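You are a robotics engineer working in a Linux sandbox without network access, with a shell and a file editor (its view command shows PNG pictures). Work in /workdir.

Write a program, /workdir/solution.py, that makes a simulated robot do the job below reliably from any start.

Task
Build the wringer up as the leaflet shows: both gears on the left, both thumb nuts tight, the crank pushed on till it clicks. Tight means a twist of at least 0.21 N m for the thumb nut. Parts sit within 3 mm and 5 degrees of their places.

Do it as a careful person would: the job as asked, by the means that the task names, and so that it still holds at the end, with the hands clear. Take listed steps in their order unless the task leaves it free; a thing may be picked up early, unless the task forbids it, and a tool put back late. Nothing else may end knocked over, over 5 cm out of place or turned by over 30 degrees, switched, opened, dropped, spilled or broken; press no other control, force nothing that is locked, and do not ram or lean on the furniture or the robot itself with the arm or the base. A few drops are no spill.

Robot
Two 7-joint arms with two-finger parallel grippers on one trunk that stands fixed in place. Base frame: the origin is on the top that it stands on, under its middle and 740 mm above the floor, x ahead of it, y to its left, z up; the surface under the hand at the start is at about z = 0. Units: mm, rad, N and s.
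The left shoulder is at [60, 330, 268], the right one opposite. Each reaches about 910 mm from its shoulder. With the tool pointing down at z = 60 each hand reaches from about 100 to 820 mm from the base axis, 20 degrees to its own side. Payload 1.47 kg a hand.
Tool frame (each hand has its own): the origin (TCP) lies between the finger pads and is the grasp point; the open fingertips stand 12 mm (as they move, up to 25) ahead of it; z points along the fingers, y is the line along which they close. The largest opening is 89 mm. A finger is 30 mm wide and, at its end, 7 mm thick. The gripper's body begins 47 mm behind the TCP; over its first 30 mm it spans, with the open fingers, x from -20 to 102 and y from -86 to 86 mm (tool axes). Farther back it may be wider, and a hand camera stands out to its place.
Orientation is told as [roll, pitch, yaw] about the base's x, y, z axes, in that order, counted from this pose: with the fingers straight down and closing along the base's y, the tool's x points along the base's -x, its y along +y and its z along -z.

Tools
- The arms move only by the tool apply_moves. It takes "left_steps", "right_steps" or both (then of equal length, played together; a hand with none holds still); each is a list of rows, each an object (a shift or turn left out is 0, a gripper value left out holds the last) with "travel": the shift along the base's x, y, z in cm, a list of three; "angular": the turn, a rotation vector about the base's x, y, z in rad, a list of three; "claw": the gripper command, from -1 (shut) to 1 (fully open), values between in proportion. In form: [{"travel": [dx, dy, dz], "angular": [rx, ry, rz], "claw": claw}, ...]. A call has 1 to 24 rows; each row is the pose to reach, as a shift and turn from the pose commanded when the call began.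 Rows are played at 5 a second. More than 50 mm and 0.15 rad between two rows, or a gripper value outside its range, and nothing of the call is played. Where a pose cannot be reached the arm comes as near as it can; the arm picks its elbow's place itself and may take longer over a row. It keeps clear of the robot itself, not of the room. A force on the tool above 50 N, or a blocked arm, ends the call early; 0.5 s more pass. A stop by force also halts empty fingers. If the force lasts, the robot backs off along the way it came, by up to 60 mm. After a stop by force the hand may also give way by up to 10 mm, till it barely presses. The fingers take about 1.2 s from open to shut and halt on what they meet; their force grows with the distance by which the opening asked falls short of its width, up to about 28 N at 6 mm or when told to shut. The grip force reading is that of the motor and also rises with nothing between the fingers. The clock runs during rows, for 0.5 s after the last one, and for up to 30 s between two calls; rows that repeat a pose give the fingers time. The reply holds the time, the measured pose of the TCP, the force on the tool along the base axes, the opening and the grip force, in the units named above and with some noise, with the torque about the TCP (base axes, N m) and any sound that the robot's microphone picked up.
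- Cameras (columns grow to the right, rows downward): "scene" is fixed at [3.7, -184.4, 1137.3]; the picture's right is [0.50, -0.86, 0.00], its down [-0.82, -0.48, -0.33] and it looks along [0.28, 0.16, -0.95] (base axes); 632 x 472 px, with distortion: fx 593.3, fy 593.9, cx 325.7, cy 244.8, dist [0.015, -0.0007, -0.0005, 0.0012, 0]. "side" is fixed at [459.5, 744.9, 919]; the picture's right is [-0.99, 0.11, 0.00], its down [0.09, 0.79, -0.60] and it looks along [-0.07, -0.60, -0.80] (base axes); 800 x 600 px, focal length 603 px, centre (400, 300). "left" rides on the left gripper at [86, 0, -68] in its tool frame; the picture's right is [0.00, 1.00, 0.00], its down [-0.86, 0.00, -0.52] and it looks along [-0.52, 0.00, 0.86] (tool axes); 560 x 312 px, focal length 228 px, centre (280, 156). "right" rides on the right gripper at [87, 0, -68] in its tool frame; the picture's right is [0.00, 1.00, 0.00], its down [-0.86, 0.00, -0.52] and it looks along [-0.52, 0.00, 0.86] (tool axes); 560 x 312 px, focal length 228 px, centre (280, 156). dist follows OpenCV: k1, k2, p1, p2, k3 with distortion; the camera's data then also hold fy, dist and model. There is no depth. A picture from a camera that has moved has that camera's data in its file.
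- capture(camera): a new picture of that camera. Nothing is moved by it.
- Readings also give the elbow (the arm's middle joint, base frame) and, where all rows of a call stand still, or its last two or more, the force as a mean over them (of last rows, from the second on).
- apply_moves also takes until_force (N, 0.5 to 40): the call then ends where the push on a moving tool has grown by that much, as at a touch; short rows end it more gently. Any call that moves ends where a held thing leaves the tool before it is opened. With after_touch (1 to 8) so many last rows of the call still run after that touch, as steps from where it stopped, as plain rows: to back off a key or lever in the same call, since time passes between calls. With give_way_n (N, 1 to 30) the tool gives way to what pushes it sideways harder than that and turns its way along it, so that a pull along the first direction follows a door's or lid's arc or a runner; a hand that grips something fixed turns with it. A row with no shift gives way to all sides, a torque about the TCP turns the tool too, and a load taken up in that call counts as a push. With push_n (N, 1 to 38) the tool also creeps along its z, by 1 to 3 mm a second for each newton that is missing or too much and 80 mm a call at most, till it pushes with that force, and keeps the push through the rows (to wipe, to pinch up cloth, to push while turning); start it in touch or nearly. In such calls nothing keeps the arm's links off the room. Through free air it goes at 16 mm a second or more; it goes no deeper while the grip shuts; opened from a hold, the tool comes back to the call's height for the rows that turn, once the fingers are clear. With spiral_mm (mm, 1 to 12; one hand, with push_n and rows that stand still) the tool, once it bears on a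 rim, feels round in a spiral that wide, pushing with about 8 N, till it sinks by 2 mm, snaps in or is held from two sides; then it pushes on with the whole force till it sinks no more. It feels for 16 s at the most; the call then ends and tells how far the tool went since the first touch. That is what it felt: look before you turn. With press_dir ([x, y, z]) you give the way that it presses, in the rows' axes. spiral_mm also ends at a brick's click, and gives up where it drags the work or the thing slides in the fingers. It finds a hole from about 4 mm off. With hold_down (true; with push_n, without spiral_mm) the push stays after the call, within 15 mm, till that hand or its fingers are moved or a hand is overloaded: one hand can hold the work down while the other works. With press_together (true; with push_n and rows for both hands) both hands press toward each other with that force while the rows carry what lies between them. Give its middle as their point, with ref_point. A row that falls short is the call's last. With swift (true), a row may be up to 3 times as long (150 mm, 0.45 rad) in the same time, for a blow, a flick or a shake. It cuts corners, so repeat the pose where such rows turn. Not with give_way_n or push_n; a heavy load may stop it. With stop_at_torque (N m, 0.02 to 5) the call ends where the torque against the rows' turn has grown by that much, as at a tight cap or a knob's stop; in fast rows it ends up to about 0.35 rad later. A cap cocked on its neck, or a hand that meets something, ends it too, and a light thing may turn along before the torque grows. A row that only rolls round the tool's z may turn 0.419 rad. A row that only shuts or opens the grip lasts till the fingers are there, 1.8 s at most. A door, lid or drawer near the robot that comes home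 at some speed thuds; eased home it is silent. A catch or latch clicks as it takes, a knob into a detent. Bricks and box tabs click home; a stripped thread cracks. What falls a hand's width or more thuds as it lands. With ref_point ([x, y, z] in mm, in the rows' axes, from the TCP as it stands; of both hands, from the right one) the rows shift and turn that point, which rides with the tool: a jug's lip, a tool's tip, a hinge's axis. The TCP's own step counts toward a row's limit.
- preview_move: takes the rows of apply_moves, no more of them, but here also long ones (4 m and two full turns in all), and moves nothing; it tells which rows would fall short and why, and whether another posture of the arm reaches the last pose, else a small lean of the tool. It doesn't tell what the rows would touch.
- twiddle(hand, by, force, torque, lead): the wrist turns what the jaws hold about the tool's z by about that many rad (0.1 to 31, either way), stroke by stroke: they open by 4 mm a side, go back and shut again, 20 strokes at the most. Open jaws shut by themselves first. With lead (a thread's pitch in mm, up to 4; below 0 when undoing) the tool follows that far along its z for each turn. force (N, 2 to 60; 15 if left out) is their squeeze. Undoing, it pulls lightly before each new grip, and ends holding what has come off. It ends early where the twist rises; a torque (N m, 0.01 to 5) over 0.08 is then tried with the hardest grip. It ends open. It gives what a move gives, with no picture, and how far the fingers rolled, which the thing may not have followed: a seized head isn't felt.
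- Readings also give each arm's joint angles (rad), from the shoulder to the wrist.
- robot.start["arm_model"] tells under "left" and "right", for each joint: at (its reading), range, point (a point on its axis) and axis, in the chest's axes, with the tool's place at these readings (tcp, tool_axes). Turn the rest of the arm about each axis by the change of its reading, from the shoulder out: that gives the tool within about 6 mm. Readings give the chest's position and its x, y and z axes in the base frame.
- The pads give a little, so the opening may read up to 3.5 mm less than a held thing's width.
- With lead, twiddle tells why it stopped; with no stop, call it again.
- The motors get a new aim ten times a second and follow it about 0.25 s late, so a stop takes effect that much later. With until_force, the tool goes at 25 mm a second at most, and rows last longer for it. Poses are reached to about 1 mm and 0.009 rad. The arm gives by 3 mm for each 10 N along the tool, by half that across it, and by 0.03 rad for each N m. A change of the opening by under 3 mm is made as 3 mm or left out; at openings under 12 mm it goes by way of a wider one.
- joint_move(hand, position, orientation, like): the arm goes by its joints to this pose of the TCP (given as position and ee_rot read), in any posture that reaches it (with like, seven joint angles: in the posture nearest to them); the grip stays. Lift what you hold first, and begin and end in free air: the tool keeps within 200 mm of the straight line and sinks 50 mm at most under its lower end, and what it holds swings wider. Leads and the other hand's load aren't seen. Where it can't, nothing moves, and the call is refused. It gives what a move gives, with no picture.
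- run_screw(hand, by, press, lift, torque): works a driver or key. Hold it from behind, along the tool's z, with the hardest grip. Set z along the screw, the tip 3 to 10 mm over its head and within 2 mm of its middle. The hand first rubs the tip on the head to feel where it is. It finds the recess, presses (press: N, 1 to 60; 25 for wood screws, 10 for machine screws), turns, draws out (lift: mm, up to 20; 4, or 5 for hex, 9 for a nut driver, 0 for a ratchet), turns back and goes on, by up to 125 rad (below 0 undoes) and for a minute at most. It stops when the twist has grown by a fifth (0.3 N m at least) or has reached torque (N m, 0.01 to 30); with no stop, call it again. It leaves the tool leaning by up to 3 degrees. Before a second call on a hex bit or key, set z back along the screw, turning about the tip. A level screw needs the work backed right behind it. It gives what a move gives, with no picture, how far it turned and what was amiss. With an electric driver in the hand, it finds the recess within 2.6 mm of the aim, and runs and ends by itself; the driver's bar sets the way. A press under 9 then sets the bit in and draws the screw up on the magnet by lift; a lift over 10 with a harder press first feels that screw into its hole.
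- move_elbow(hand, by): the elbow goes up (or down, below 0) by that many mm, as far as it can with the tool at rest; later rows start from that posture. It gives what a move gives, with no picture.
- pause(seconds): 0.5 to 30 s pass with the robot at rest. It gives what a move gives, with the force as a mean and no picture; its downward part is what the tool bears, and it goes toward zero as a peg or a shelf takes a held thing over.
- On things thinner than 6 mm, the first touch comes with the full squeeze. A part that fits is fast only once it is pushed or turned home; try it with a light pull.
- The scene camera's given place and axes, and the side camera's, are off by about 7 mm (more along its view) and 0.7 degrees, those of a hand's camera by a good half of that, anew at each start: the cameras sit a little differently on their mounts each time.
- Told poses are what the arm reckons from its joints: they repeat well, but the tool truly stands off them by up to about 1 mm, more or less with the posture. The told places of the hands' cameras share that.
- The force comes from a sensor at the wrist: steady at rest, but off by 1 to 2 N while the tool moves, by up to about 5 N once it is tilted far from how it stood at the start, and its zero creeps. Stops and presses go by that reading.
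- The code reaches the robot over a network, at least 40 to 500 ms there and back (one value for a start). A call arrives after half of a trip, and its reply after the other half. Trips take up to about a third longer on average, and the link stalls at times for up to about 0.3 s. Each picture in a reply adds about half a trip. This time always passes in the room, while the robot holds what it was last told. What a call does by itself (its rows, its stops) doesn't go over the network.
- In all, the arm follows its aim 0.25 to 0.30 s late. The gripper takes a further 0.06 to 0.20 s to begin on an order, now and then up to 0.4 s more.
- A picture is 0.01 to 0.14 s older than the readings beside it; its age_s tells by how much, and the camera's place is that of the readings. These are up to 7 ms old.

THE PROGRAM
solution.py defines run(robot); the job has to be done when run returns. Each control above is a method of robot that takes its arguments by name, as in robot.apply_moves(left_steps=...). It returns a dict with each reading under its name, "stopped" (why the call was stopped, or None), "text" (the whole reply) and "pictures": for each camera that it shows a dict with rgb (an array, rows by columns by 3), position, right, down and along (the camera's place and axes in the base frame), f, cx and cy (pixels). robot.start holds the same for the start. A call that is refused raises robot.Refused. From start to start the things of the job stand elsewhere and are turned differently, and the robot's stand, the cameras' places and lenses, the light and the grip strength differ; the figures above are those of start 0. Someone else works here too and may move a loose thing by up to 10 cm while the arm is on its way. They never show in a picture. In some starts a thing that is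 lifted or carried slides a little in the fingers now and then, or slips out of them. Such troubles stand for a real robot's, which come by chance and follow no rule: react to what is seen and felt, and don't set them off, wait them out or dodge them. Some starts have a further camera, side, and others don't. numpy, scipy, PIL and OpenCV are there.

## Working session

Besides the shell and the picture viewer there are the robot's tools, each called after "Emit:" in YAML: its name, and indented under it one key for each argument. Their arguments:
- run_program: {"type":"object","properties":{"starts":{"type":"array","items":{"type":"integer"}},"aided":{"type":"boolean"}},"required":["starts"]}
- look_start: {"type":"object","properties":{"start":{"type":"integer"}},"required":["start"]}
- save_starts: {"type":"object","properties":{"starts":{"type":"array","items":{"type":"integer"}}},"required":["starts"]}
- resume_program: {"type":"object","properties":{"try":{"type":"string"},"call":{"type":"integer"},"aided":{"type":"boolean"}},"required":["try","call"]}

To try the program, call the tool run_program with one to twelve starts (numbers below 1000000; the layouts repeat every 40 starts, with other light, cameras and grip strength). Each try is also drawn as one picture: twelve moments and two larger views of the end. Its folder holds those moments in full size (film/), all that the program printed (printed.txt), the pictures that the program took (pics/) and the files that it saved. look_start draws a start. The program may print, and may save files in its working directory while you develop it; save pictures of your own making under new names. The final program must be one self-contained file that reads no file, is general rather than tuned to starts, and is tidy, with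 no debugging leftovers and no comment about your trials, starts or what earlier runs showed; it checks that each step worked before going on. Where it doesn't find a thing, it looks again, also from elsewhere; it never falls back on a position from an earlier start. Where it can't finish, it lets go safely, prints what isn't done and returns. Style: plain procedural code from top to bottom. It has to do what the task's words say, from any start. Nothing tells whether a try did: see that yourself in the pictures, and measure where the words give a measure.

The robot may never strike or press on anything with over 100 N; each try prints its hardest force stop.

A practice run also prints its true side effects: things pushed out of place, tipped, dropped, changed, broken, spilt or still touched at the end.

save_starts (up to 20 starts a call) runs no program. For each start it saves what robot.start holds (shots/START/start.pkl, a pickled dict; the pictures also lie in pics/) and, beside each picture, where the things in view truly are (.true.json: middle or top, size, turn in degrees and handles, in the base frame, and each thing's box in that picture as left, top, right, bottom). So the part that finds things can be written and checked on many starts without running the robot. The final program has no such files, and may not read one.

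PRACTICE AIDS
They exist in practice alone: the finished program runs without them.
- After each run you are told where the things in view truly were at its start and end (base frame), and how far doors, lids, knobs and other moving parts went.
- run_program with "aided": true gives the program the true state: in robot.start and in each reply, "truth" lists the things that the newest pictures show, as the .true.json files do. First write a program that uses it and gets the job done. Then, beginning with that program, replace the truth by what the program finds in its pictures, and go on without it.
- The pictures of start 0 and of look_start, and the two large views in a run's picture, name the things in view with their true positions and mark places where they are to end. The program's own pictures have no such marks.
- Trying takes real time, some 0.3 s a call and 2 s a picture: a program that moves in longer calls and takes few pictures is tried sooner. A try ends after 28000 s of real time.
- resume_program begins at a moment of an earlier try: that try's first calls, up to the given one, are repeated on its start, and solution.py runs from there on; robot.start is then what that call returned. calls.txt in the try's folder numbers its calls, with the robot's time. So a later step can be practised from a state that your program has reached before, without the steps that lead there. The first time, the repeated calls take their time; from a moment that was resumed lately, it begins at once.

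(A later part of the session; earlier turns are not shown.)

Emit:
run_program:
  starts: [0,8,27,30,34,16]
  aided: true

```text
start 0: the program ran to its end; ended at 1875 s after 823 calls; force stops 0; side effects: none; picture: runs/015_start0/film.png
truly, at the start (base frame, mm): drip pan middle [414.0, -258.0, 10.0], turned -69.0 degrees; bearing fork middle [448.0, -40.0, 25.0], turned 86.0 degrees; bearing fork middle [186.0, -142.0, 25.0], turned -163.0 degrees; driven roller middle [249.0, 361.0, 30.0], turned -180.0 degrees; top roller middle [323.0, 369.0, 30.0], turned -180.0 degrees; pressure block middle [132.0, -26.0, 11.0], turned -48.0 degrees; pressure block middle [412.0, -394.0, 11.0], turned 91.0 degrees; pressure spring middle [221.0, -44.0, 9.0], turned 98.0 degrees; pressure spring middle [269.0, -296.0, 9.0], turned 94.0 degrees; top bar middle [530.0, -285.0, 17.0], turned -90.0 degrees; feed board middle [416.0, 381.0, 16.0], turned -91.0 degrees; feed board middle [482.0, 375.0, 16.0], turned -90.0 degrees; thumb nut middle [130.0, -206.0, 7.0], turned -62.0 degrees; thumb nut middle [171.0, -294.0, 7.0], turned 136.0 degrees; crank handle middle [589.0, 391.0, 12.0], turned -10.0 degrees; leaflet middle [646.0, 88.0, 133.0], turned -90.0 degrees
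truly, at the end (base frame, mm): drip pan middle [340.0, 51.0, 20.0], turned -90.0 degrees; bearing fork middle [340.0, -59.0, 101.0], turned 90.0 degrees; bearing fork middle [340.0, 161.0, 101.0], turned -90.0 degrees; driven roller middle [341.0, 48.0, 88.0], turned 180.0 degrees; top roller middle [341.0, 56.0, 124.0], turned 0.0 degrees; pressure block middle [340.0, -59.0, 141.0], turned -90.0 degrees; pressure block middle [339.0, 161.0, 141.0], turned 90.0 degrees; pressure spring middle [338.0, 161.0, 151.0], turned 158.0 degrees; pressure spring middle [339.0, -59.0, 151.0], turned 157.0 degrees; top bar middle [340.0, 51.0, 166.0], turned -90.0 degrees; feed board middle [398.0, 51.0, 92.0], turned -90.0 degrees; feed board middle [282.0, 50.0, 92.0], turned -90.0 degrees; thumb nut middle [360.0, 160.0, 178.0], turned 19.0 degrees; thumb nut middle [360.0, -60.0, 178.0], turned 13.0 degrees; crank handle middle [341.0, -109.0, 54.0], turned 177.0 degrees; milk hopper middle [445.0, 745.0, 34.0], turned -90.0 degrees

start 8: the program ran to its end; ended at 3529 s after 1736 calls; force stops 0; side effects: none; picture: runs/015_start8/film.png
truly, at the start (base frame, mm): drip pan middle [293.0, -436.0, 10.0], turned -22.0 degrees; bearing fork middle [171.0, -670.0, 25.0], turned -71.0 degrees; bearing fork middle [106.0, -208.0, 25.0], turned -61.0 degrees; driven roller middle [249.0, 61.0, 30.0], turned -180.0 degrees; top roller middle [323.0, 69.0, 30.0], turned -180.0 degrees; pressure block middle [218.0, -550.0, 11.0], turned 20.0 degrees; pressure block middle [146.0, -555.0, 11.0], turned -52.0 degrees; pressure spring middle [421.0, -449.0, 9.0], turned 27.0 degrees; pressure spring middle [478.0, -299.0, 9.0], turned 54.0 degrees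; top bar middle [535.0, -587.0, 17.0], turned -92.0 degrees; feed board middle [405.0, 41.0, 16.0], turned -83.0 degrees; feed board middle [482.0, 75.0, 16.0], turned -90.0 degrees; thumb nut middle [280.0, -579.0, 7.0], turned -119.0 degrees; thumb nut middle [333.0, -682.0, 7.0], turned 14.0 degrees; crank handle middle [588.0, 127.0, 12.0], turned 35.0 degrees; leaflet middle [647.0, -216.0, 133.0], turned -90.0 degrees
truly, at the end (base frame, mm): drip pan middle [339.0, -249.0, 20.0], turned 90.0 degrees; bearing fork middle [340.0, -141.0, 101.0], turned 90.0 degrees; bearing fork middle [340.0, -361.0, 101.0], turned -90.0 degrees; driven roller middle [340.0, -255.0, 88.0], turned 0.0 degrees; top roller middle [340.0, -247.0, 124.0], turned 0.0 degrees; pressure block middle [340.0, -141.0, 141.0], turned 90.0 degrees; pressure block middle [340.0, -361.0, 141.0], turned 90.0 degrees; pressure spring middle [341.0, -360.0, 150.0], turned 88.0 degrees; pressure spring middle [339.0, -140.0, 150.0], turned 83.0 degrees; top bar middle [341.0, -249.0, 166.0], turned -90.0 degrees; feed board middle [282.0, -251.0, 92.0], turned -90.0 degrees; feed board middle [398.0, -249.0, 92.0], turned -90.0 degrees; thumb nut middle [360.0, -140.0, 178.0], turned 102.0 degrees; thumb nut middle [360.0, -360.0, 178.0], turned -131.0 degrees; crank handle middle [338.0, -412.0, 54.0], turned 180.0 degrees; cream spout middle [449.0, 621.0, 24.0], turned -20.0 degrees
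right spring: the pressure spring left the right hand
right spring: the pressure spring does not lie as it was seen
left thumb nut: the thumb nut left the right hand
crank: the crank left the left hand
crank: the crank left the right hand
crank: the crank is not in its place
crank: no way was found to bring the crank to its place
crank: the crank was not found
crank: the crank was not found
crank: the crank was not found
crank: the crank was not found
crank: the crank was not found
crank: the crank was not found
Giving up: the crank could not be fitted. Not done: crank.

start 27: the program ran to its end; ended at 2062 s after 952 calls; force stops 0; side effects: none; picture: runs/015_start27/film.png
truly, at the start (base frame, mm): drip pan middle [282.0, -102.0, 10.0], turned -178.0 degrees; bearing fork middle [124.0, 194.0, 25.0], turned 63.0 degrees; bearing fork middle [306.0, -312.0, 25.0], turned -3.0 degrees; driven roller middle [199.0, 411.0, 30.0], turned -180.0 degrees; top roller middle [273.0, 419.0, 30.0], turned -180.0 degrees; pressure block middle [167.0, -295.0, 11.0], turned -152.0 degrees; pressure block middle [190.0, -354.0, 11.0], turned 145.0 degrees; pressure spring middle [184.0, 16.0, 9.0], turned -39.0 degrees; pressure spring middle [69.0, -247.0, 9.0], turned 123.0 degrees; top bar middle [480.0, -235.0, 17.0], turned -90.0 degrees; feed board middle [330.0, 422.0, 14.0], turned -90.0 degrees; feed board middle [442.0, 432.0, 16.0], turned -85.0 degrees; thumb nut middle [352.0, -185.0, 7.0], turned -3.0 degrees; thumb nut middle [263.0, -262.0, 7.0], turned 104.0 degrees; crank handle middle [559.0, 462.0, 12.0], turned -18.0 degrees; leaflet middle [602.0, 157.0, 133.0], turned -91.0 degrees
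truly, at the end (base frame, mm): drip pan middle [290.0, 100.0, 20.0], turned -90.0 degrees; bearing fork middle [290.0, 210.0, 101.0], turned 90.0 degrees; bearing fork middle [290.0, -10.0, 101.0], turned 90.0 degrees; driven roller middle [290.0, 96.0, 88.0], turned 0.0 degrees; top roller middle [290.0, 104.0, 124.0], turned 0.0 degrees; pressure block middle [290.0, -10.0, 141.0], turned -90.0 degrees; pressure block middle [289.0, 210.0, 141.0], turned 90.0 degrees; pressure spring middle [289.0, 209.0, 151.0], turned 22.0 degrees; pressure spring middle [289.0, -11.0, 151.0], turned -71.0 degrees; top bar middle [290.0, 101.0, 166.0], turned -90.0 degrees; feed board middle [348.0, 100.0, 92.0], turned 90.0 degrees; feed board middle [232.0, 100.0, 92.0], turned -90.0 degrees; thumb nut middle [310.0, 210.0, 178.0], turned 168.0 degrees; thumb nut middle [310.0, -10.0, 178.0], turned -55.0 degrees; crank handle middle [290.0, -61.0, 54.0], turned 179.0 degrees; milk hopper middle [395.0, 795.0, 34.0], turned -90.0 degrees
near feed board: the feed board left the left hand
near feed board: the feed board does not lie as it was seen
far feed board: the feed board left the right hand
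crank: no clear way for the left arm

start 30: the program ran to its end; ended at 2022 s after 952 calls; force stops 0; side effects: none; picture: runs/015_start30/film.png
truly, at the start (base frame, mm): drip pan middle [346.0, -230.0, 10.0], turned 92.0 degrees; bearing fork middle [95.0, 56.0, 25.0], turned 18.0 degrees; bearing fork middle [35.0, -215.0, 25.0], turned 6.0 degrees; driven roller middle [199.0, 411.0, 30.0], turned -180.0 degrees; top roller middle [273.0, 419.0, 30.0], turned -180.0 degrees; pressure block middle [97.0, -41.0, 11.0], turned -71.0 degrees; pressure block middle [420.0, -254.0, 11.0], turned -14.0 degrees; pressure spring middle [230.0, -290.0, 9.0], turned -67.0 degrees; pressure spring middle [333.0, -383.0, 9.0], turned 178.0 degrees; top bar middle [480.0, -235.0, 17.0], turned -90.0 degrees; feed board middle [358.0, 419.0, 16.0], turned -88.0 degrees; feed board middle [434.0, 435.0, 16.0], turned -88.0 degrees; thumb nut middle [211.0, -234.0, 7.0], turned -63.0 degrees; thumb nut middle [141.0, -247.0, 7.0], turned 74.0 degrees; crank handle middle [540.0, 439.0, 12.0], turned 17.0 degrees; leaflet middle [581.0, 143.0, 133.0], turned -88.0 degrees
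truly, at the end (base frame, mm): drip pan middle [290.0, 100.0, 20.0], turned 90.0 degrees; bearing fork middle [290.0, -9.0, 101.0], turned 90.0 degrees; bearing fork middle [290.0, 211.0, 101.0], turned 90.0 degrees; driven roller middle [291.0, 98.0, 88.0], turned 0.0 degrees; top roller middle [291.0, 106.0, 124.0], turned 0.0 degrees; pressure block middle [290.0, -9.0, 141.0], turned 90.0 degrees; pressure block middle [289.0, 211.0, 141.0], turned 90.0 degrees; pressure spring middle [288.0, 211.0, 151.0], turned -8.0 degrees; pressure spring middle [288.0, -9.0, 150.0], turned 178.0 degrees; top bar middle [290.0, 101.0, 166.0], turned -90.0 degrees; feed board middle [348.0, 100.0, 92.0], turned -90.0 degrees; feed board middle [232.0, 101.0, 92.0], turned -90.0 degrees; thumb nut middle [310.0, 210.0, 178.0], turned 141.0 degrees; thumb nut middle [310.0, -10.0, 178.0], turned -58.0 degrees; crank handle middle [291.0, -59.0, 54.0], turned 179.0 degrees; milk hopper middle [395.0, 795.0, 34.0], turned -90.0 degrees
left bearing fork: the right hand does not reach the bearing fork
right pressure block: no clear way for the left arm
right thumb nut: no clear way for the left arm
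right thumb nut: the left hand does not reach the thumb nut

start 34: the program ran to its end; ended at 1870 s after 840 calls; force stops 0; side effects: none; picture: runs/015_start34/film.png
truly, at the start (base frame, mm): drip pan middle [434.0, -217.0, 10.0], turned 93.0 degrees; bearing fork middle [499.0, 19.0, 25.0], turned -132.0 degrees; bearing fork middle [248.0, -292.0, 25.0], turned 117.0 degrees; driven roller middle [249.0, 361.0, 30.0], turned -180.0 degrees; top roller middle [323.0, 369.0, 30.0], turned -180.0 degrees; pressure block middle [332.0, -208.0, 11.0], turned -15.0 degrees; pressure block middle [170.0, -187.0, 11.0], turned 156.0 degrees; pressure spring middle [241.0, -114.0, 9.0], turned -122.0 degrees; pressure spring middle [593.0, -207.0, 9.0], turned -121.0 degrees; top bar middle [530.0, -285.0, 17.0], turned -90.0 degrees; feed board middle [402.0, 378.0, 16.0], turned -91.0 degrees; feed board middle [479.0, 383.0, 16.0], turned -88.0 degrees; thumb nut middle [79.0, -215.0, 7.0], turned -36.0 degrees; thumb nut middle [122.0, -399.0, 7.0], turned -15.0 degrees; crank handle middle [600.0, 405.0, 12.0], turned -17.0 degrees; leaflet middle [640.0, 92.0, 133.0], turned -90.0 degrees
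truly, at the end (base frame, mm): drip pan middle [340.0, 51.0, 20.0], turned 90.0 degrees; bearing fork middle [340.0, 161.0, 101.0], turned -90.0 degrees; bearing fork middle [341.0, -59.0, 101.0], turned 90.0 degrees; driven roller middle [341.0, 48.0, 88.0], turned -180.0 degrees; top roller middle [341.0, 56.0, 124.0], turned 0.0 degrees; pressure block middle [339.0, 161.0, 141.0], turned 90.0 degrees; pressure block middle [340.0, -59.0, 141.0], turned 90.0 degrees; pressure spring middle [339.0, -59.0, 151.0], turned -30.0 degrees; pressure spring middle [338.0, 161.0, 151.0], turned -119.0 degrees; top bar middle [341.0, 51.0, 166.0], turned -90.0 degrees; feed board middle [397.0, 50.0, 92.0], turned -90.0 degrees; feed board middle [282.0, 50.0, 92.0], turned -90.0 degrees; thumb nut middle [360.0, 160.0, 178.0], turned 170.0 degrees; thumb nut middle [360.0, -60.0, 178.0], turned 177.0 degrees; crank handle middle [341.0, -109.0, 54.0], turned 180.0 degrees; milk hopper middle [445.0, 745.0, 34.0], turned -90.0 degrees
right thumb nut: the right hand does not reach the thumb nut
right thumb nut: the right hand does not reach the thumb nut
right thumb nut: the right hand does not reach the thumb nut

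start 16: the program ran to its end; ended at 1740 s after 813 calls; force stops 0; side effects: none; picture: runs/015_start16/film.png
truly, at the start (base frame, mm): drip pan middle [416.0, -279.0, 10.0], turned -87.0 degrees; bearing fork middle [144.0, -246.0, 25.0], turned 131.0 degrees; bearing fork middle [288.0, -190.0, 25.0], turned -11.0 degrees; driven roller middle [249.0, 361.0, 30.0], turned -180.0 degrees; top roller middle [323.0, 369.0, 30.0], turned -180.0 degrees; pressure block middle [142.0, -396.0, 11.0], turned 37.0 degrees; pressure block middle [121.0, -96.0, 11.0], turned -92.0 degrees; pressure spring middle [321.0, -263.0, 9.0], turned 148.0 degrees; pressure spring middle [441.0, -111.0, 9.0], turned 7.0 degrees; top bar middle [529.0, -286.0, 17.0], turned -92.0 degrees; feed board middle [401.0, 336.0, 16.0], turned -82.0 degrees; feed board middle [490.0, 294.0, 15.0], turned -95.0 degrees; thumb nut middle [275.0, -345.0, 7.0], turned 149.0 degrees; thumb nut middle [216.0, -388.0, 7.0], turned -38.0 degrees; crank handle middle [639.0, 383.0, 12.0], turned -29.0 degrees; leaflet middle [643.0, 63.0, 133.0], turned -89.0 degrees
truly, at the end (base frame, mm): drip pan middle [340.0, 51.0, 20.0], turned -90.0 degrees; bearing fork middle [340.0, -59.0, 101.0], turned 90.0 degrees; bearing fork middle [340.0, 161.0, 101.0], turned 90.0 degrees; driven roller middle [340.0, 48.0, 88.0], turned -180.0 degrees; top roller middle [341.0, 56.0, 124.0], turned 0.0 degrees; pressure block middle [340.0, -60.0, 141.0], turned 90.0 degrees; pressure block middle [340.0, 160.0, 141.0], turned -90.0 degrees; pressure spring middle [339.0, -60.0, 150.0], turned -158.0 degrees; pressure spring middle [338.0, 161.0, 150.0], turned 67.0 degrees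; top bar middle [340.0, 51.0, 166.0], turned -90.0 degrees; feed board middle [283.0, 50.0, 92.0], turned -90.0 degrees; feed board middle [398.0, 50.0, 92.0], turned -90.0 degrees; thumb nut middle [360.0, 160.0, 178.0], turned -29.0 degrees; thumb nut middle [360.0, -60.0, 178.0], turned 164.0 degrees; crank handle middle [342.0, -109.0, 54.0], turned 1.0 degrees; milk hopper middle [445.0, 745.0, 34.0], turned -90.0 degrees
```

```bash
cd /workdir; ls; ls runs | tail -20; wc -l src/*.py dev.py
```

```text
__pycache__
armfit.py
build.sh
c1.py
cal.pkl
carve.py
carve2.py
colstat.py
dev.py
e.py
ed.py
exp.py
frameP.pkl
grid.py
hist.py
kin0.py
leaf.py
lg.sh
lib.py
maps.py
meas.py
mframe.py
mparts.py
o1.txt
o2.txt
pics
rp.py
runs
shots
show.py
solution.py
src
start0
stats.py
t_bound.py
t_cal.py
t_cal2.py
t_close.py
t_crop.py
t_det.py
t_map.py
t_meas.py
t_ortho.py
t_plan.py
t_plan0.py
t_route.py
t_view.py
t_x.py
tri.py
v
vox.pkl
x1.py
x2.py
x3.py
x4.py
x5.py
x6.py
xlib.py
012_start12
012_start8
013_start0
013_start10
013_start27
013_start34
013_start38
013_start8
014_start13
014_start20
014_start27
014_start30
014_start35
014_start9
015_start0
015_start16
015_start27
015_start30
015_start34
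015_start8
   40 src/00_head.py
  198 src/10_geom.py
  158 src/20_parts.py
  289 src/30_arm.py
  144 src/35_move.py
  320 src/40_see.py
  214 src/45_map.py
  226 src/50_hold.py
  230 src/60_fit.py
   51 src/70_run.py
  111 dev.py
 1981 total
```

```bash
cd /workdir; cat src/70_run.py
```

```text
# ---------------------------------------------------------------- the job

def free_hands():
    """Draws the hands back and puts what they hold where it was taken from."""
    for hand in HANDS * 2:
        with contextlib.suppress(Setback):
            come_out(hand)
            if world.load[hand]:
                put_down(world.load[hand], world.load[hand].home)


def complete(step):
    for _ in range(10):
        try:
            return do_step(step)
        except Setback as trouble:
            print(f"{step.name}: {trouble}")
            free_hands()
            if any(world.load.values()):
                break
    raise Setback(f"the {step.name} could not be fitted")


def retire(hand):
    """Sets down what a hand still holds, below where it is, and parks the arm."""
    with contextlib.suppress(Setback):
        part = world.load[hand]
        if part:
            above = world.commanded[hand]
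            glide(hand, shift(z=-above[2, 3]) @ above, 10, guard=4)
            let_go(part, sure=False)
            set_opening(hand, part.width + 10)
            glide(hand, above, 10, guard=15)
    with contextlib.suppress(Setback):
        park(hand)


def run(robot):
    wake_up(robot)
    steps = list(STEPS)
    try:
        map_table()
        while steps:
            complete(steps[0])
            steps.pop(0)
    except Setback as trouble:
        print(f"Giving up: {trouble}. Not done: {', '.join(step.name for step in steps)}.")
    for hand in HANDS:
        retire(hand)
```

```bash
cd /workdir; cat src/60_fit.py
```

```text
# ---------------------------------------------------------------- fitting parts to the wringer

GRIP_LEEWAY = leeway((3, 0.5, 3), (0.7, 5, 0.7))
SLIPS = [shift(), shift(z=5), shift(x=5), shift(x=-5), turn(Y, 9), turn(Y, -9)]
SEARCH = [(0, 0), (0, 0), (1.5, 0), (-1.5, 0), (0.7, 1.3), (-0.7, -1.3), (-0.7, 1.3), (0.7, -1.3), (3.2, 0), (-3.2, 0)]


def near_frame(without):
    return [part for part in world.parts if part.fitted and part is not without] + [world.leaflet]


def measure_grip(part, hands):
    """Measures how the part sits in the fingers, as seen against the frame.

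    Between the pads it can only have slid and turned; of a stubby part, the pictures tell little about the turn.
    """
    views, tool, slid = snap(*hands), tool_of(part.hand), part.grip @ invert(part.taken)
    stubby = np.max(part.shape.high - part.shape.low) < 40
    turned = turn(Y, np.degrees(np.arctan2(slid[0, 2], slid[2, 2])) * (0.5 if stubby else 1))
    loose = GRIP_LEEWAY * np.repeat([1, 0.2 if stubby else 1], 3)

    def attempt(slip, spread, reaches):
        part.pose = tool @ slip @ shift(slid[0, 3], 0, slid[2, 3]) @ turned @ part.taken
        return fit(views, part, spread, reaches, tool, [world.frame], near_frame(part), (0.7, 0.1), (0.3, 0.03))

    best = attempt(shift(), loose * [0.3, 1, 0.3, 1, 0.3, 1], (3, 3, 2))
    for slip in SLIPS[:1 if best.support > 0.8 else 4 if stubby else 6]:
        slipped = attempt(slip, loose, (7, 4, 3, 2))
        if slipped.support > max(best.support + 0.05, 0.45):
            best = slipped
    part.pose, part.grip, part.support = best.pose, invert(tool) @ best.pose, best.support


def information(view, part, pivot):
    edges = visible_edges(view, part, [world.frame, *near_frame(part)])
    rows = twist_rows(edges, pivot)
    return rows.T * (edges.weight * edges.contour * np.where(edges.tint == STEEL, 0.3, 1)) @ rows


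def post_watcher(part, plan):
    """Brings the other hand's camera to where it adds most to what the holding hand's camera sees."""
    hand = part.hand
    company = claimed(hand, np.vstack([plan.track, joints_of(hand)]), hand_balls(part.width + 20, part))
    levers = np.array([np.hstack([np.eye(3), np.cross(corner, np.eye(3))])
                       for corner in carry(part.grip, corners(part.shape))])
    held = {stop: Record(shape=part.shape, pose=plan.path[stop] @ part.grip) for stop in (0, 2)}
    plans = aims(OTHER[hand], middle(held[2]), list(itertools.product((165, 220, 300, 420), (12, 30, 50))), company)
    costs = 0.1 * np.array([effort(watch) for watch in plans])
    for stop, weight in ((0, 0.15), (2, 0.5)):
        tool, holding = plan.path[stop], (hand, plan.track[stop])
        known = np.diag(GRIP_LEEWAY ** -2) + 0.3 * information(outlook(hand, holding), held[stop], tool)
        for index, watch in enumerate(plans):
            view = outlook(watch.hand, holding, (watch.hand, watch.track[0]))
            doubt = np.linalg.inv(known + information(view, held[stop], tool))
            costs[index] += weight * np.log(np.einsum("nij,jk,nik->", levers, doubt, levers))
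    return go_to_any([plans[index] for index in np.argsort(costs)]) + [hand]


def line_up(part, step, twin, hands, stop, within):
    """Measures and corrects till the part stands in line at a stop, within so many mm."""
    for _ in range(3):
        measure_grip(part, hands)
        if part.support < 0.25 and is_large(part.kind):
            raise Setback(f"the {step.name} is not seen in the fingers")
        if not hand_fits([tool_at(step, twin, part.grip, 0)], hand_balls(part.width), obstacles(), -4):
            raise Setback(f"the {step.name} has slid too far in the fingers")
        target = tool_at(step, twin, part.grip, stop)
        glide(part.hand, target, 4, guard=8)
        if farthest(part.shape, target @ part.grip, part.pose) < within:
            return


def draw_back(part, step, twin, stop):
    """Takes a held part straight back to a stop."""
    way = world.frame.pose[:3, :3] @ step.way
    left = (tool_at(step, twin, part.grip, stop) - tool_of(part.hand))[:3, 3] @ way
    glide(part.hand, pose(way * left) @ world.commanded[part.hand], 8, guard=25)


def approach(part, step, twin, hands):
    """Takes a held part from clear of the frame to just before its entry."""
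    for _ in range(3):
        line_up(part, step, twin, hands, step.stops[0], 8)
        if glide(part.hand, tool_at(step, twin, part.grip, step.stops[2]), 10, guard=8):
            return
        draw_back(part, step, twin, step.stops[0])
    raise Setback(f"the {step.name} touched before its entry")


def insert(part, step, twin, hands):
    """Takes a held part from before its entry to its release, under a force guard."""
    hand, axes = part.hand, world.frame.pose[:3, :3]
    way = axes @ step.way
    for along, across in SEARCH:
        line_up(part, step, twin, hands, step.stops[2], 2.5)
        offset = tool_of(hand)[:3, :2] @ [along, across]
        offset = pose(offset - offset @ way * way)
        if along or across:
            glide(hand, offset @ tool_at(step, twin, part.grip, step.stops[2]), 4, guard=8)
        glide(hand, offset @ tool_at(step, twin, part.grip, -0.3 * step.push), 5, guard=step.push or 8)
        if (tool_of(hand) - tool_at(step, twin, part.grip, 0))[:3, 3] @ way < 2.5:
            if step.aside:
                glide(hand, pose(axes @ X * step.aside) @ world.commanded[hand], 1)
            return
        draw_back(part, step, twin, step.stops[2])
    raise Setback(f"the {step.name} did not go in")


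def clicked():
    return "snap" in world.sounds or "click" in world.sounds


def press_hub(part, way, guard):
    """Lets go of the crank, presses on its hub with the shut fingertips and takes hold of it again."""
    hand, width, held = part.hand, part.width, world.commanded[part.hand]
    let_go(part, sure=True)
    set_opening(hand, width + 12)
    glide(hand, pose(40 * way) @ held, 10, guard=10)
    set_opening(hand, 0)
    edge = min(carry(held, np.array([(15.5, 0, fingertip(0)), (-15.5, 0, fingertip(0))])), key=lambda end: end @ way)
    touching = pose(carry(part.pose, -23 * Y) - edge) @ held
    glide(hand, pose(8 * way) @ touching, 6, guard=10)
    glide(hand, pose(-24 * way) @ touching, 1.5, guard=guard)
    glide(hand, pose(40 * way) @ held, 10)
    set_opening(hand, width + 12)
    glide(hand, held, 6, guard=8)
    if not shut_on(part, hand, width):
        part.sure = False
        raise Setback("the crank came off again")


def push_on(part, step, hands):
    """Pushes the crank on till it clicks, and turns it a little, which sets the pressure blocks upright."""
    hand, way = part.hand, world.frame.pose[:3, :3] @ step.way
    glide(hand, pose(-24 * way) @ world.commanded[hand], 1.5, guard=30)
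    for guard in (38, None, None):
        if not clicked():
            press_hub(part, way, guard)
    if not clicked():
        raise Setback("the crank did not click")
    measure_grip(part, hands)
    shaft, held = part.pose, pose(2 * way) @ tool_of(hand)
    swing = np.degrees(difference(world.frame.pose, shaft)[1] @ shaft[:3, 1])
    for angle in (0, -26, -swing):
        glide(hand, shaft @ turn(Y, angle) @ invert(shaft) @ held, 1, guard=20)


def tighten(hand):
    """Runs a nut down its stud; tells whether it took the torque there, and not on the way."""
    top = tool_of(hand)[2, 3]
    for _ in range(7):
        stopped = act("twiddle", hand=hand, by=20.0, lead=1.25, torque=0.3)["stopped"] or ""
        if "nothing" in stopped or top - tool_of(hand)[2, 3] > 17:
            break
        if "twist" in stopped and top - tool_of(hand)[2, 3] > 4:
            return True
    return False


def inspect(part, step, hands):
    """Raises a setback if a part that was let go is seen off its seat, or is missed there and found elsewhere."""
    views, seat = snap(*hands), world.frame.pose @ step.seat
    for looks_left in (2, 1, 0):
        results = []
        for lift in (0, 5, 10):
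            part.pose = pose(step.way * lift) @ seat
            results.append(fit(views, part, leeway(2, 3), (4, 3, 2), None, [world.frame], near_frame(part),
                               (0.7, 0.1), (0.3, 0.03)))
        best = max(results, key=lambda result: result.support + 0.08 * (result is results[0]))
        part.pose, part.support, part.seen = seat, best.support, best.pose
        if best.support > 0.4 and farthest(part.shape, best.pose, seat) < 4.5:
            return
        if looks_left:
            views += view_from(plan_look(middle(part), 240, 5, [view.camera for view in views]))
    part.fitted, part.sure = False, best.support > 0.55
    if part.sure:
        part.pose = best.pose
    else:
        with contextlib.suppress(Setback):
            find_again(part)
    if part.sure:
        raise Setback(f"the {step.name} is not in its place")
    part.fitted = part.sure = True


def fetch(step):
    """Takes up a part for a step, so that it can be fitted; gives it and the plan for fitting it."""
    spares = [part for part in world.parts if part.kind is step.kind and not part.fitted]
    offers = [(hand, hold, plans) for hand in HANDS for hold in step.kind.grasps
              if (plans := fittings(hand, hold, step))]
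    for relays_left in (3, 2, 1, 0) if offers else ():
        if not any(part.sure for part in spares):
            find_again(spares[0])
        found = [part for part in spares if part.sure]
        choices = [(*pair, part) for part in found if (pair := plan_transfer(part, part.pose, offers))]
        best = min(choices, key=lambda choice: choice[0], default=None)
        if relays_left and not is_handy(best, offers) and any(relay(part, offers) for part in found):
            continue
        if best is None:
            break
        _, pick, plan, part = best
        pick_up(part, pick)
        return part, plan
    for part in spares:
        part.sure = False
    raise Setback(f"no way was found to bring the {step.name} to its place")


def do_step(step):
    part, plan = fetch(step)
    hand, width = part.hand, part.width
    go_in(plan)
    hands = post_watcher(part, plan)
    approach(part, step, plan.twin, hands)
    world.sounds = ""
    insert(part, step, plan.twin, hands)
    if step.kind is CRANK:
        push_on(part, step, hands)
    let_go(part, sure=True)
    part.fitted = True
    tight = step.kind is not NUT or tighten(hand)
    set_opening(hand, width + 8)
    come_out(hand)
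    inspect(part, step, hands)
    if not tight:
        print(f"The {step.name} did not take its torque.")
```

```bash
cd /workdir; cat src/00_head.py src/10_geom.py src/20_parts.py
```

```text
"""Builds the bench wringer in the order of its leaflet.

The hand cameras find the frame and the parts and fit solid models to their edges. One hand carries
each part to just above its place, both cameras measure it there against the frame, and it goes in
under a force guard. Lengths are in mm, poses are 4 x 4 matrices in the base frame.
"""
import contextlib
import functools
import itertools
from types import SimpleNamespace as Record

import cv2
import numpy as np
from scipy.ndimage import map_coordinates
from scipy.sparse.csgraph import shortest_path
from scipy.spatial.transform import Rotation

HANDS = ("left", "right")
OTHER = {"left": "right", "right": "left"}
X, Y, Z = np.eye(3)
FINGERS_DOWN = np.diag([-1.0, 1.0, -1.0])
WIDE_OPEN = 89.0
EDGE_STEP = 1.2
MAP_CELL = 2.5
WORK_SPAN = 570
BOTH = (1, -1)
PAIRS = list(itertools.product(BOTH, BOTH))
HOLE, STEEL, DARK, GREEN, BRASS, BLUE, RED, ORANGE, TAN, CREAM, WHITE = range(11)

world = Record()


class Setback(Exception):
    """A move or a step did not work out."""


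class Refusal(Setback):
    """The robot declined a call, and nothing moved."""


# ---------------------------------------------------------------- poses and solids

def pose(position=(0, 0, 0), rotation=np.eye(3)):
    matrix = np.eye(4)
    matrix[:3, :3], matrix[:3, 3] = rotation, position
    return matrix


def shift(x=0, y=0, z=0):
    return pose((x, y, z))


def turn(axis, degrees):
    return pose(rotation=Rotation.from_rotvec(np.radians(degrees) * np.asarray(axis, float)).as_matrix())


def unit(vectors):
    vectors = np.asarray(vectors, float)
    return vectors / np.maximum(np.linalg.norm(vectors, axis=-1, keepdims=True), 1e-9)


def invert(matrix):
    return pose(-matrix[:3, 3] @ matrix[:3, :3], matrix[:3, :3].T)


def carry(matrix, points):
    return points @ matrix[:3, :3].T + matrix[:3, 3]


def nudge(matrix, change):
    """The pose after a shift and a turn in its own axes."""
    return matrix @ pose(change[:3], Rotation.from_rotvec(change[3:]).as_matrix())


def difference(start, end):
    """The shift and the rotation vector, in base axes, from one pose to another."""
    return end[:3, 3] - start[:3, 3], Rotation.from_matrix(end[:3, :3] @ start[:3, :3].T).as_rotvec()


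def apart(first, second):
    return float(np.linalg.norm(first[:3, 3] - second[:3, 3]))


def blend(start, end, share):
    travel, spin = difference(start, end)
    return pose(start[:3, 3] + share * travel, Rotation.from_rotvec(share * spin).as_matrix() @ start[:3, :3])


def squared_up(columns):
    left, _, right = np.linalg.svd(np.column_stack(columns))
    return left @ right


def box(x0, x1, y0, y1, z0, z1, tint):
    low, high = np.array([x0, y0, z0], float), np.array([x1, y1, z1], float)
    return [*(low + high) / 2, *np.abs(high - low) / 2, -1, tint]


def rod(axis, a, b, radius, start, end, tint):
    """A cylinder along axis 0, 1 or 2; a and b are its other two coordinates."""
    return [*np.insert([float(a), b], axis, (start + end) / 2),
            *np.insert([float(radius), radius], axis, abs(end - start) / 2), axis, tint]


def solid(pieces):
    rows = np.array(pieces, float)
    centre, half, axis = rows[:, :3], rows[:, 3:6], rows[:, 6].astype(int)
    return Record(centre=centre, half=half, axis=axis, tint=rows[:, 7].astype(int),
                  round=(axis[:, None] >= 0) & (axis[:, None] != np.arange(3)),
                  low=(centre - half).min(0), high=(centre + half).max(0), balls=None, creases=None, hulls=None)


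def distance(shape, points):
    """Signed distance of points from a solid, in the solid's own axes."""
    offset = np.abs(points[:, None] - shape.centre)
    radial = np.sqrt((offset ** 2 * shape.round).sum(2, keepdims=True))
    over = np.where(shape.round, radial, offset) - shape.half
    outside = (np.maximum(over, 0) ** 2 * np.where(shape.round, 0.5, 1)).sum(2)
    return (np.sqrt(outside) + np.minimum(over.max(2), 0)).min(1)


def crossing(start, ray):
    """Where rays enter and leave the cube of half side one."""
    near, far = (-1 - start) / ray, (1 - start) / ray
    return np.maximum(np.minimum(near, far).max(-1), 0), np.minimum(np.maximum(near, far).min(-1), 1)


def blocked(shape, eye, points, grow=-0.2):
    """Which points the solid hides from the eye."""
    ray, size = eye - points + 1e-9, (shape.high - shape.low) / 2 + grow
    hit = np.less(*crossing((points - (shape.high + shape.low) / 2) / size, ray / size))
    half = np.maximum(shape.half + grow, 0.01)
    start, ray = (points[hit, None] - shape.centre) / half, ray[hit, None] / half
    enter, leave = crossing(start, ray)
    a, b = (ray * ray * shape.round).sum(2) + 1e-12, (ray * start * shape.round).sum(2)
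    gap = b * b - a * ((start * start * shape.round).sum(2) - 1)
    root = np.sqrt(np.maximum(gap, 0))
    hit[hit] = ((gap > 0) & (np.maximum(enter, (-b - root) / a) < np.minimum(leave, (-b + root) / a))).any(1)
    return hit


def balls(shape):
    """Rows of x, y, z and radius that fill a solid."""
    if shape.balls is None:
        rows = []
        for centre, half, curved, tint in zip(shape.centre, shape.half, shape.round, shape.tint):
            radius = half.min()
            if tint != HOLE:
                counts = np.ceil(2 * (half - radius) / max(1.4 * radius, 7)).astype(int) + 1
                grid = np.array(list(itertools.product(
                    *(np.linspace(radius - h, h - radius, n) for h, n in zip(half, counts)))))
                reach = np.linalg.norm(grid * curved, axis=1, keepdims=True)
                grid = np.where(curved, grid * np.minimum(1, (half - radius) / np.maximum(reach, 1e-6)), grid)
                rows += [[*(centre + point), radius] for point in grid]
        shape.balls = np.array(rows)
    return shape.balls


def coarse(rows, cell=28):
    """Fewer and larger balls that enclose these."""
    cells = np.unique(np.round(rows[:, :3] / cell), axis=0, return_inverse=True)[1].ravel()
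    merged = []
    for group in (rows[cells == index] for index in range(cells.max() + 1)):
        centre = np.average(group[:, :3], 0, group[:, 3] ** 3)
        merged.append([*centre, (np.linalg.norm(group[:, :3] - centre, axis=1) + group[:, 3]).max()])
    return np.array(merged)


def hulls(shape):
    """For each piece, 24 points that span it."""
    if shape.hulls is None:
        ring = np.radians(np.arange(24) // 2 * 30)
        drum = np.column_stack([np.tile(BOTH, 12), np.cos(ring), np.sin(ring)])
        cube = np.array(list(itertools.product(BOTH, repeat=3)) * 3)
        shape.hulls = np.array([centre + half * (cube if axis < 0 else np.roll(drum, axis, 1))
                                for centre, half, axis in zip(shape.centre, shape.half, shape.axis)])
    return shape.hulls


def spaced(half):
    count = max(int(2 * half / EDGE_STEP), 1)
    return ((np.arange(count) + 0.5) / count * 2 - 1)[:, None] * half


def edge_rows(points, along, outward, tint):
    return np.column_stack([points, *np.broadcast_arrays(along, outward, points)[:2], np.full(len(points), tint)])


def creases(shape):
    """Rows of point, direction, outward direction and tint along the solid's sharp edges."""
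    if shape.creases is None:
        rows = []
        for centre, half, axis, tint in zip(shape.centre, shape.half, shape.axis, shape.tint):
            lines = []
            for index in range(3):
                along, first, second = np.roll(np.eye(3), -index, 0)
                if axis < 0:
                    lines += [(centre + spaced(half[index]) * along + (a * first + b * second) * half,
                               along, a * first, b * second) for a, b in PAIRS]
                elif axis == index:
                    angles = spaced(np.pi * (half @ first)) / (half @ first)
                    radial = np.cos(angles) * first + np.sin(angles) * second
                    lines += [(centre + (radial + end * along) * half, np.cross(along, radial), radial, end * along)
                              for end in BOTH]
            for points, along, first, second in lines:
                sharp = sum(distance(shape, points + 0.08 * (a * first + b * second)) < 0 for a, b in PAIRS) == 1
                outward, shade = (-first, shape.tint[0]) if tint == HOLE else (unit(first + second), tint)
                rows.append(edge_rows(points, along, outward, shade)[sharp])
        shape.creases = np.vstack(rows)
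    return shape.creases


def limbs(shape, eye):
    """The same rows along the lines where round pieces turn away from the eye."""
    rows = [np.zeros((0, 10))]
    for centre, half, axis, tint in zip(shape.centre, shape.half, shape.axis, shape.tint):
        along, first, second = np.roll(np.eye(3), -axis, 0)
        a, b = (eye - centre) @ first, (eye - centre) @ second
        if axis >= 0 and tint != HOLE and np.hypot(a, b) > 1.05 * (half @ first):
            for angle in np.arctan2(b, a) + np.array(BOTH) * np.arccos((half @ first) / np.hypot(a, b)):
                radial = np.cos(angle) * first + np.sin(angle) * second
                rows.append(edge_rows(centre + spaced(half[axis]) * along + radial * half, along, radial, tint))
    return np.vstack(rows)


def corners(shape):
    return np.array(list(itertools.product(*zip(shape.low, shape.high))))


def farthest(shape, first, second):
    """How far a solid's corners move at the most from one pose to another."""
    return np.linalg.norm(carry(first - second, corners(shape)), axis=1).max()


def middle(thing):
    return carry(thing.pose, (thing.shape.low + thing.shape.high) / 2)


# ---------------------------------------------------------------- the things of the job

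HALF_TURNS = [turn(Z, 0), turn(Z, 180)]
ROLLS = [turn(Y, angle) for angle in (0, 12, -12, 22, -22)]
ALL_TURNS = [turn(Z, angle) for angle in range(0, 360, 30)]


def fingertip(width):
    """How far the fingertips stand ahead of the TCP at this opening."""
    return np.sqrt(55 ** 2 - (width / 2 - 9) ** 2) - 30


@functools.cache
def gripper(width, camera=True):
    tip, pad = fingertip(width), width / 2
    swing = np.arcsin((pad - 9) / 55) + 0.42
    pieces = []
    for side in BOTH:
        root, joint = np.array([pad + 11, tip - 45]), np.array([pad + 26, tip - 61])
        knuckle = np.array([35 + 51 * np.sin(swing), -91 + 51 * np.cos(swing)])
        pieces += [box(-15.5, 15.5, side * pad, side * (pad + 7.5), tip - 39, tip, DARK),
                   box(-8.5, 8.5, side * (pad + 4), side * (pad + 13.5), tip - 45, tip - 10, DARK),
                   rod(0, side * root[0], root[1], 6.5, -13, 13, DARK)]
        pieces += [rod(0, side * y, z, 8, -8, 8, DARK)
                   for y, z in ((root + joint) / 2, joint, (joint + knuckle) / 2, knuckle)]
    pieces += [box(-21, 21, -52, 52, -59, -47, WHITE), box(-27, 27, -54, 54, -107, -53, WHITE),
               box(-38, 38, -50, 50, -165, -89, WHITE), box(-62, -32, -20, 20, -125, -83, DARK)]
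    if camera:
        pieces += [box(72, 108, -16, 16, -100, -63, DARK), box(36, 80, -10, 10, -132, -95, DARK)]
    return solid(pieces)


def grasp(tips, closing, approach, width):
    """A way to hold a part: the tool's pose in the part's axes, with the fingertips' middle at tips."""
    closing, approach = unit(closing), unit(approach)
    axes = np.column_stack([np.cross(closing, approach), closing, approach])
    return Record(pose=pose(np.asarray(tips) - approach * fingertip(width), axes), width=width)


def from_above(height, width, raised):
    """Grasps across y with the fingertips at a height: upright, and leaning with the tips raised by so much."""
    return [grasp((0, 0, height + raised * abs(side)), Y, 0.36 * side * X - Z, width) for side in (0, *BOTH)]


def along_y(x, z, width, *offsets):
    """Pinches across x, in the middle of a long part and so far to either side of it."""
    return [((x, y, z), X, width) for y in (0, *offsets, *(-offset for offset in offsets))]


def channel(height):
    """The four flanges by which a fork or a block rides on the posts."""
    return [box(a * 11, a * 18, b * 8, b * 11.5, 0, height, BRASS) for a, b in PAIRS]


def roller(tint, shaft_end):
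    return [rod(1, 0, 0, 18, -95, 95, tint), rod(1, 0, 0, 6, -shaft_end, 125, STEEL),
            rod(1, 0, 0, 18.5, 124, 134, STEEL)]


def kind(name, tint, pieces, grasps=(), count=1, rests=(), twins=HALF_TURNS[:1], turns=360, rack=0,
         pinches=(), ready=-Z):
    """A kind of thing, in the axes that it has in the wringer.

    grasps are those that can fit it; rests are the directions that can point down when it lies,
    from the usual one on, and ready is the one that it is fitted from; twins are the turns that leave it as it is; turns is
    the range in degrees over which it looks different; rack is the height of its rack; pinches are
    the middle, the direction and the width of each pair of faces that the pads can hold.
    """
    return Record(name=name, tint=tint, shape=solid(pieces), grasps=list(grasps), count=count,
                  rests=[unit(down) for down in rests or [-Z]], twins=twins, turns=turns, rack=rack,
                  pinches=list(pinches), ready=ready)


FRAME = kind("frame", GREEN, [box(-62, 62, -126, 126, 0, 10, GREEN)] + [
    piece for s in BOTH for piece in (
        box(-27, 27, s * 103, s * 117, 9, 76, GREEN), box(-25, 25, s * 91.5, s * 95.5, 9, 15, GREEN),
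        box(s * 43.5, s * 47.5, -60, 60, 9, 15, GREEN), rod(2, 20, s * 110, 4, 159, 182, STEEL),
        rod(2, -20, s * 110, 4, 159, 173, STEEL))] + [
    piece for a, s in PAIRS for piece in (
        box(a * 13, a * 27, s * 103, s * 117, 75, 160, GREEN), box(a * 26, a * 76, s * 103, s * 117, 74, 88, GREEN),
        rod(2, a * 58, s * 110, 3, 87, 100, STEEL))])
LEAFLET = kind("leaflet", WHITE, [box(0, 3, -210, 210, 0, 299, WHITE)], rests=[(0.47, 0, -0.883)])
LEAFLET_STAND = solid([box(z * 0.53 - 5, 195, -212, 212, z, z + 27, WHITE) for z in range(0, 265, 27)])
CRADLE = solid([box(-27, 27, s * 52, s * 68, -30, 0, DARK) for s in BOTH] + [box(-37, 37, -70, 70, -30, -25, DARK)])
RACK = solid([box(-36, 36, s * 58, s * 76, -12, -0.5, DARK) for s in BOTH] + [box(-36, 36, -70, 70, -12, -8, DARK)])

PAN = kind("drip pan", WHITE,
           [box(-41, 41, -89, 89, 0, 2.5, WHITE)] + [box(s * 39, s * 42, -90, 90, 0, 20, WHITE) for s in BOTH]
           + [box(-42, 42, s * 87, s * 90, 0, 20, WHITE) for s in BOTH],
           [grasp((40.5, -12 * s, 7.5), s * X, -Z, 3) for s in BOTH], twins=HALF_TURNS, turns=180,
           pinches=[pinch for s in BOTH for pinch in (*along_y(s * 40.5, 13, 3, 55), ((0, s * 88.5, 13), Y, 3))])
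FORK = kind("bearing fork", BRASS,
            [box(-12, 12, -11.5, 11.5, 0, 6, BRASS)] + [box(s * 7, s * 12, -11.5, 11.5, 0, 50, BRASS) for s in BOTH]
            + channel(50), from_above(39.5, 23, 1), count=2, rests=[-Z, X, Y, Z], twins=HALF_TURNS,
            turns=180, pinches=[((0, 0, 25), Y, 23), ((0, 0, 25), X, 36)])
ROLLER_GRASPS = [grasp((0, -10 * s, -8), s * X, -Z, 36) for s in BOTH]
DRIVEN = kind("driven roller", ORANGE, roller(ORANGE, 143), ROLLER_GRASPS, twins=ROLLS, rack=12,
              pinches=along_y(0, 0, 36, 55))
TOP = kind("top roller", CREAM, roller(CREAM, 126), ROLLER_GRASPS, twins=ROLLS, rack=12,
           pinches=along_y(0, 0, 36, 55))
BLOCK = kind("pressure block", BRASS,
             [box(-12, 12, -11.5, 11.5, 0, 12, BRASS), rod(2, 0, 0, 4, 11, 22, STEEL)] + channel(12),
             from_above(6, 23, 1.5), count=2, rests=[-Z, X, Y, (0, 4, 3), (5, 0, 7)], twins=HALF_TURNS, turns=180,
             pinches=[((0, 0, 7), Y, 23), ((0, 0, 7), X, 36)])
SPRING = kind("pressure spring", BLUE, [rod(2, 0, 0, 7.9, 1.8, 16.2, BLUE), rod(2, 0, 0, 6.2, 0, 18, BLUE)],
              from_above(10.5, 16.5, 0), count=2, rests=[-Z, X], twins=ALL_TURNS, turns=0,
              pinches=[((0, 0, 9), Y, 16.5)])
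BAR = kind("top bar", RED,
           [box(-28, 28, -122, 122, 0, 10, RED)] + [rod(2, a * 20, s * 110, 5, -0.12, 10.12, HOLE) for a, s in PAIRS],
           [grasp((0, 0, 0), s * X, -Z, 56) for s in BOTH], turns=180, rack=12,
           pinches=along_y(0, 5, 56, 50, 95))
NUT = kind("thumb nut", BRASS, [rod(2, 0, 0, 13.7, 0, 13, BRASS), rod(2, 0, 0, 4, -0.12, 13.12, HOLE)],
           [grasp((0, 0, 3), Y, -Z, 27)], count=2, rests=[-Z, X], twins=ALL_TURNS, turns=0,
           pinches=[((0, 0, 6.5), Y, 27)])
BOARD = kind("feed board", TAN,
             [box(-21, 21, -122, 122, 0, 8, TAN)] + [rod(2, 0, s * 110, 4, -0.12, 8.12, HOLE) for s in BOTH],
             [grasp((0, y, 2 - y / 30), s * X, -y / 150 * Y - Z, 42) for s in BOTH for y in (0, 30)],
             count=2, rests=[-Z, (1, 0, -1.8), (-1, 0, -1.8)], turns=180, rack=12, pinches=along_y(0, 4, 42, 50, 100))
CRANK = kind("crank", RED,
             [rod(1, 0, 0, 12, -21, 0, RED), rod(1, 0, 0, 10.3, -23, -20, STEEL),
              box(-6.4, 6.4, -18.8, -5.8, -70, 0, RED),
              rod(1, 0, -70, 10, -19.5, -2, RED), rod(1, 0, -70, 8.6, -32, -19, DARK),
              rod(1, 0, -70, 9.9, -45, -31, DARK), rod(1, 0, -70, 11, -66, -44, DARK),
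              rod(1, 0, -70, 7.5, -70, -65, DARK)],
             [grasp((0, -1 - 15.5 * np.sin(lean) - 3, -4 * np.sin(lean)), X, (0, np.cos(lean), -np.sin(lean)), 24)
              for lean in (0.2, 0.35, 0.5)],
             rests=[X, -X, Y], ready=Y, pinches=[((0, -55, -70), Z, 23), ((0, -11, 0), X, 24)])
FAMILIES = [BOARD], [BAR], [DRIVEN], [TOP], [PAN], [CRANK], [FORK, BLOCK, NUT], [SPRING]
KINDS = sum(FAMILIES, [])


def step(name, kind, seat, clear, entry, way=Z, release=None, push=10, aside=0):
    """A step of the leaflet, in the frame's axes.

    The part is let go at release, which is its seat unless told. It comes there along the way, first
    stopping so many mm off to be clear of the frame, and again just before its entry. Where it could
    settle to either side, it is moved aside along x before it is let go.
    """
    return Record(name=name, kind=kind, seat=seat, release=seat if release is None else release, way=way,
                  stops=(clear, (clear + entry) / 2, entry, entry / 2, 0), push=push, aside=aside)


SIDES = (("left", 110), ("right", -110))
BOARD_LEAN = 24.5
STEPS = [
    step("drip pan", PAN, shift(0, 0, 10), 205, 12),
    *(step(f"{side} bearing fork", FORK, shift(0, y, 76), 135, 90) for side, y in SIDES),
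    step("driven roller", DRIVEN, shift(0, 0, 88), 135, 52, aside=-0.7),
    step("top roller", TOP, shift(0, 0, 124), 100, 16, aside=1.2),
    *(step(f"{side} pressure block", BLOCK, shift(0, y, 130), 73, 28, release=shift(0, y, 138), push=0, aside=-2)
      for side, y in SIDES),
    *(step(f"{side} spring", SPRING, shift(-1, y, 142), 70, 22, push=4) for side, y in SIDES),
    step("top bar", BAR, shift(0, 0, 160), 52, 28),
    *(step(f"{side} thumb nut", NUT, shift(20, y, 170), 32, 6, release=shift(20, y, 182), push=5) for side, y in SIDES),
    *(step(f"{side} feed board", BOARD, shift(s * 58, 0, 88), 65, 10, turn(Y, s * BOARD_LEAN)[:3, 2],
           shift(s * 58, 0, 100) @ turn(Y, s * BOARD_LEAN) @ shift(z=-3), 0)
      for side, s in (("near", -1), ("far", 1))),
    step("crank", CRANK, shift(0, -126.5, 88), 60, 16, -Y, shift(0, -134, 88))]
```

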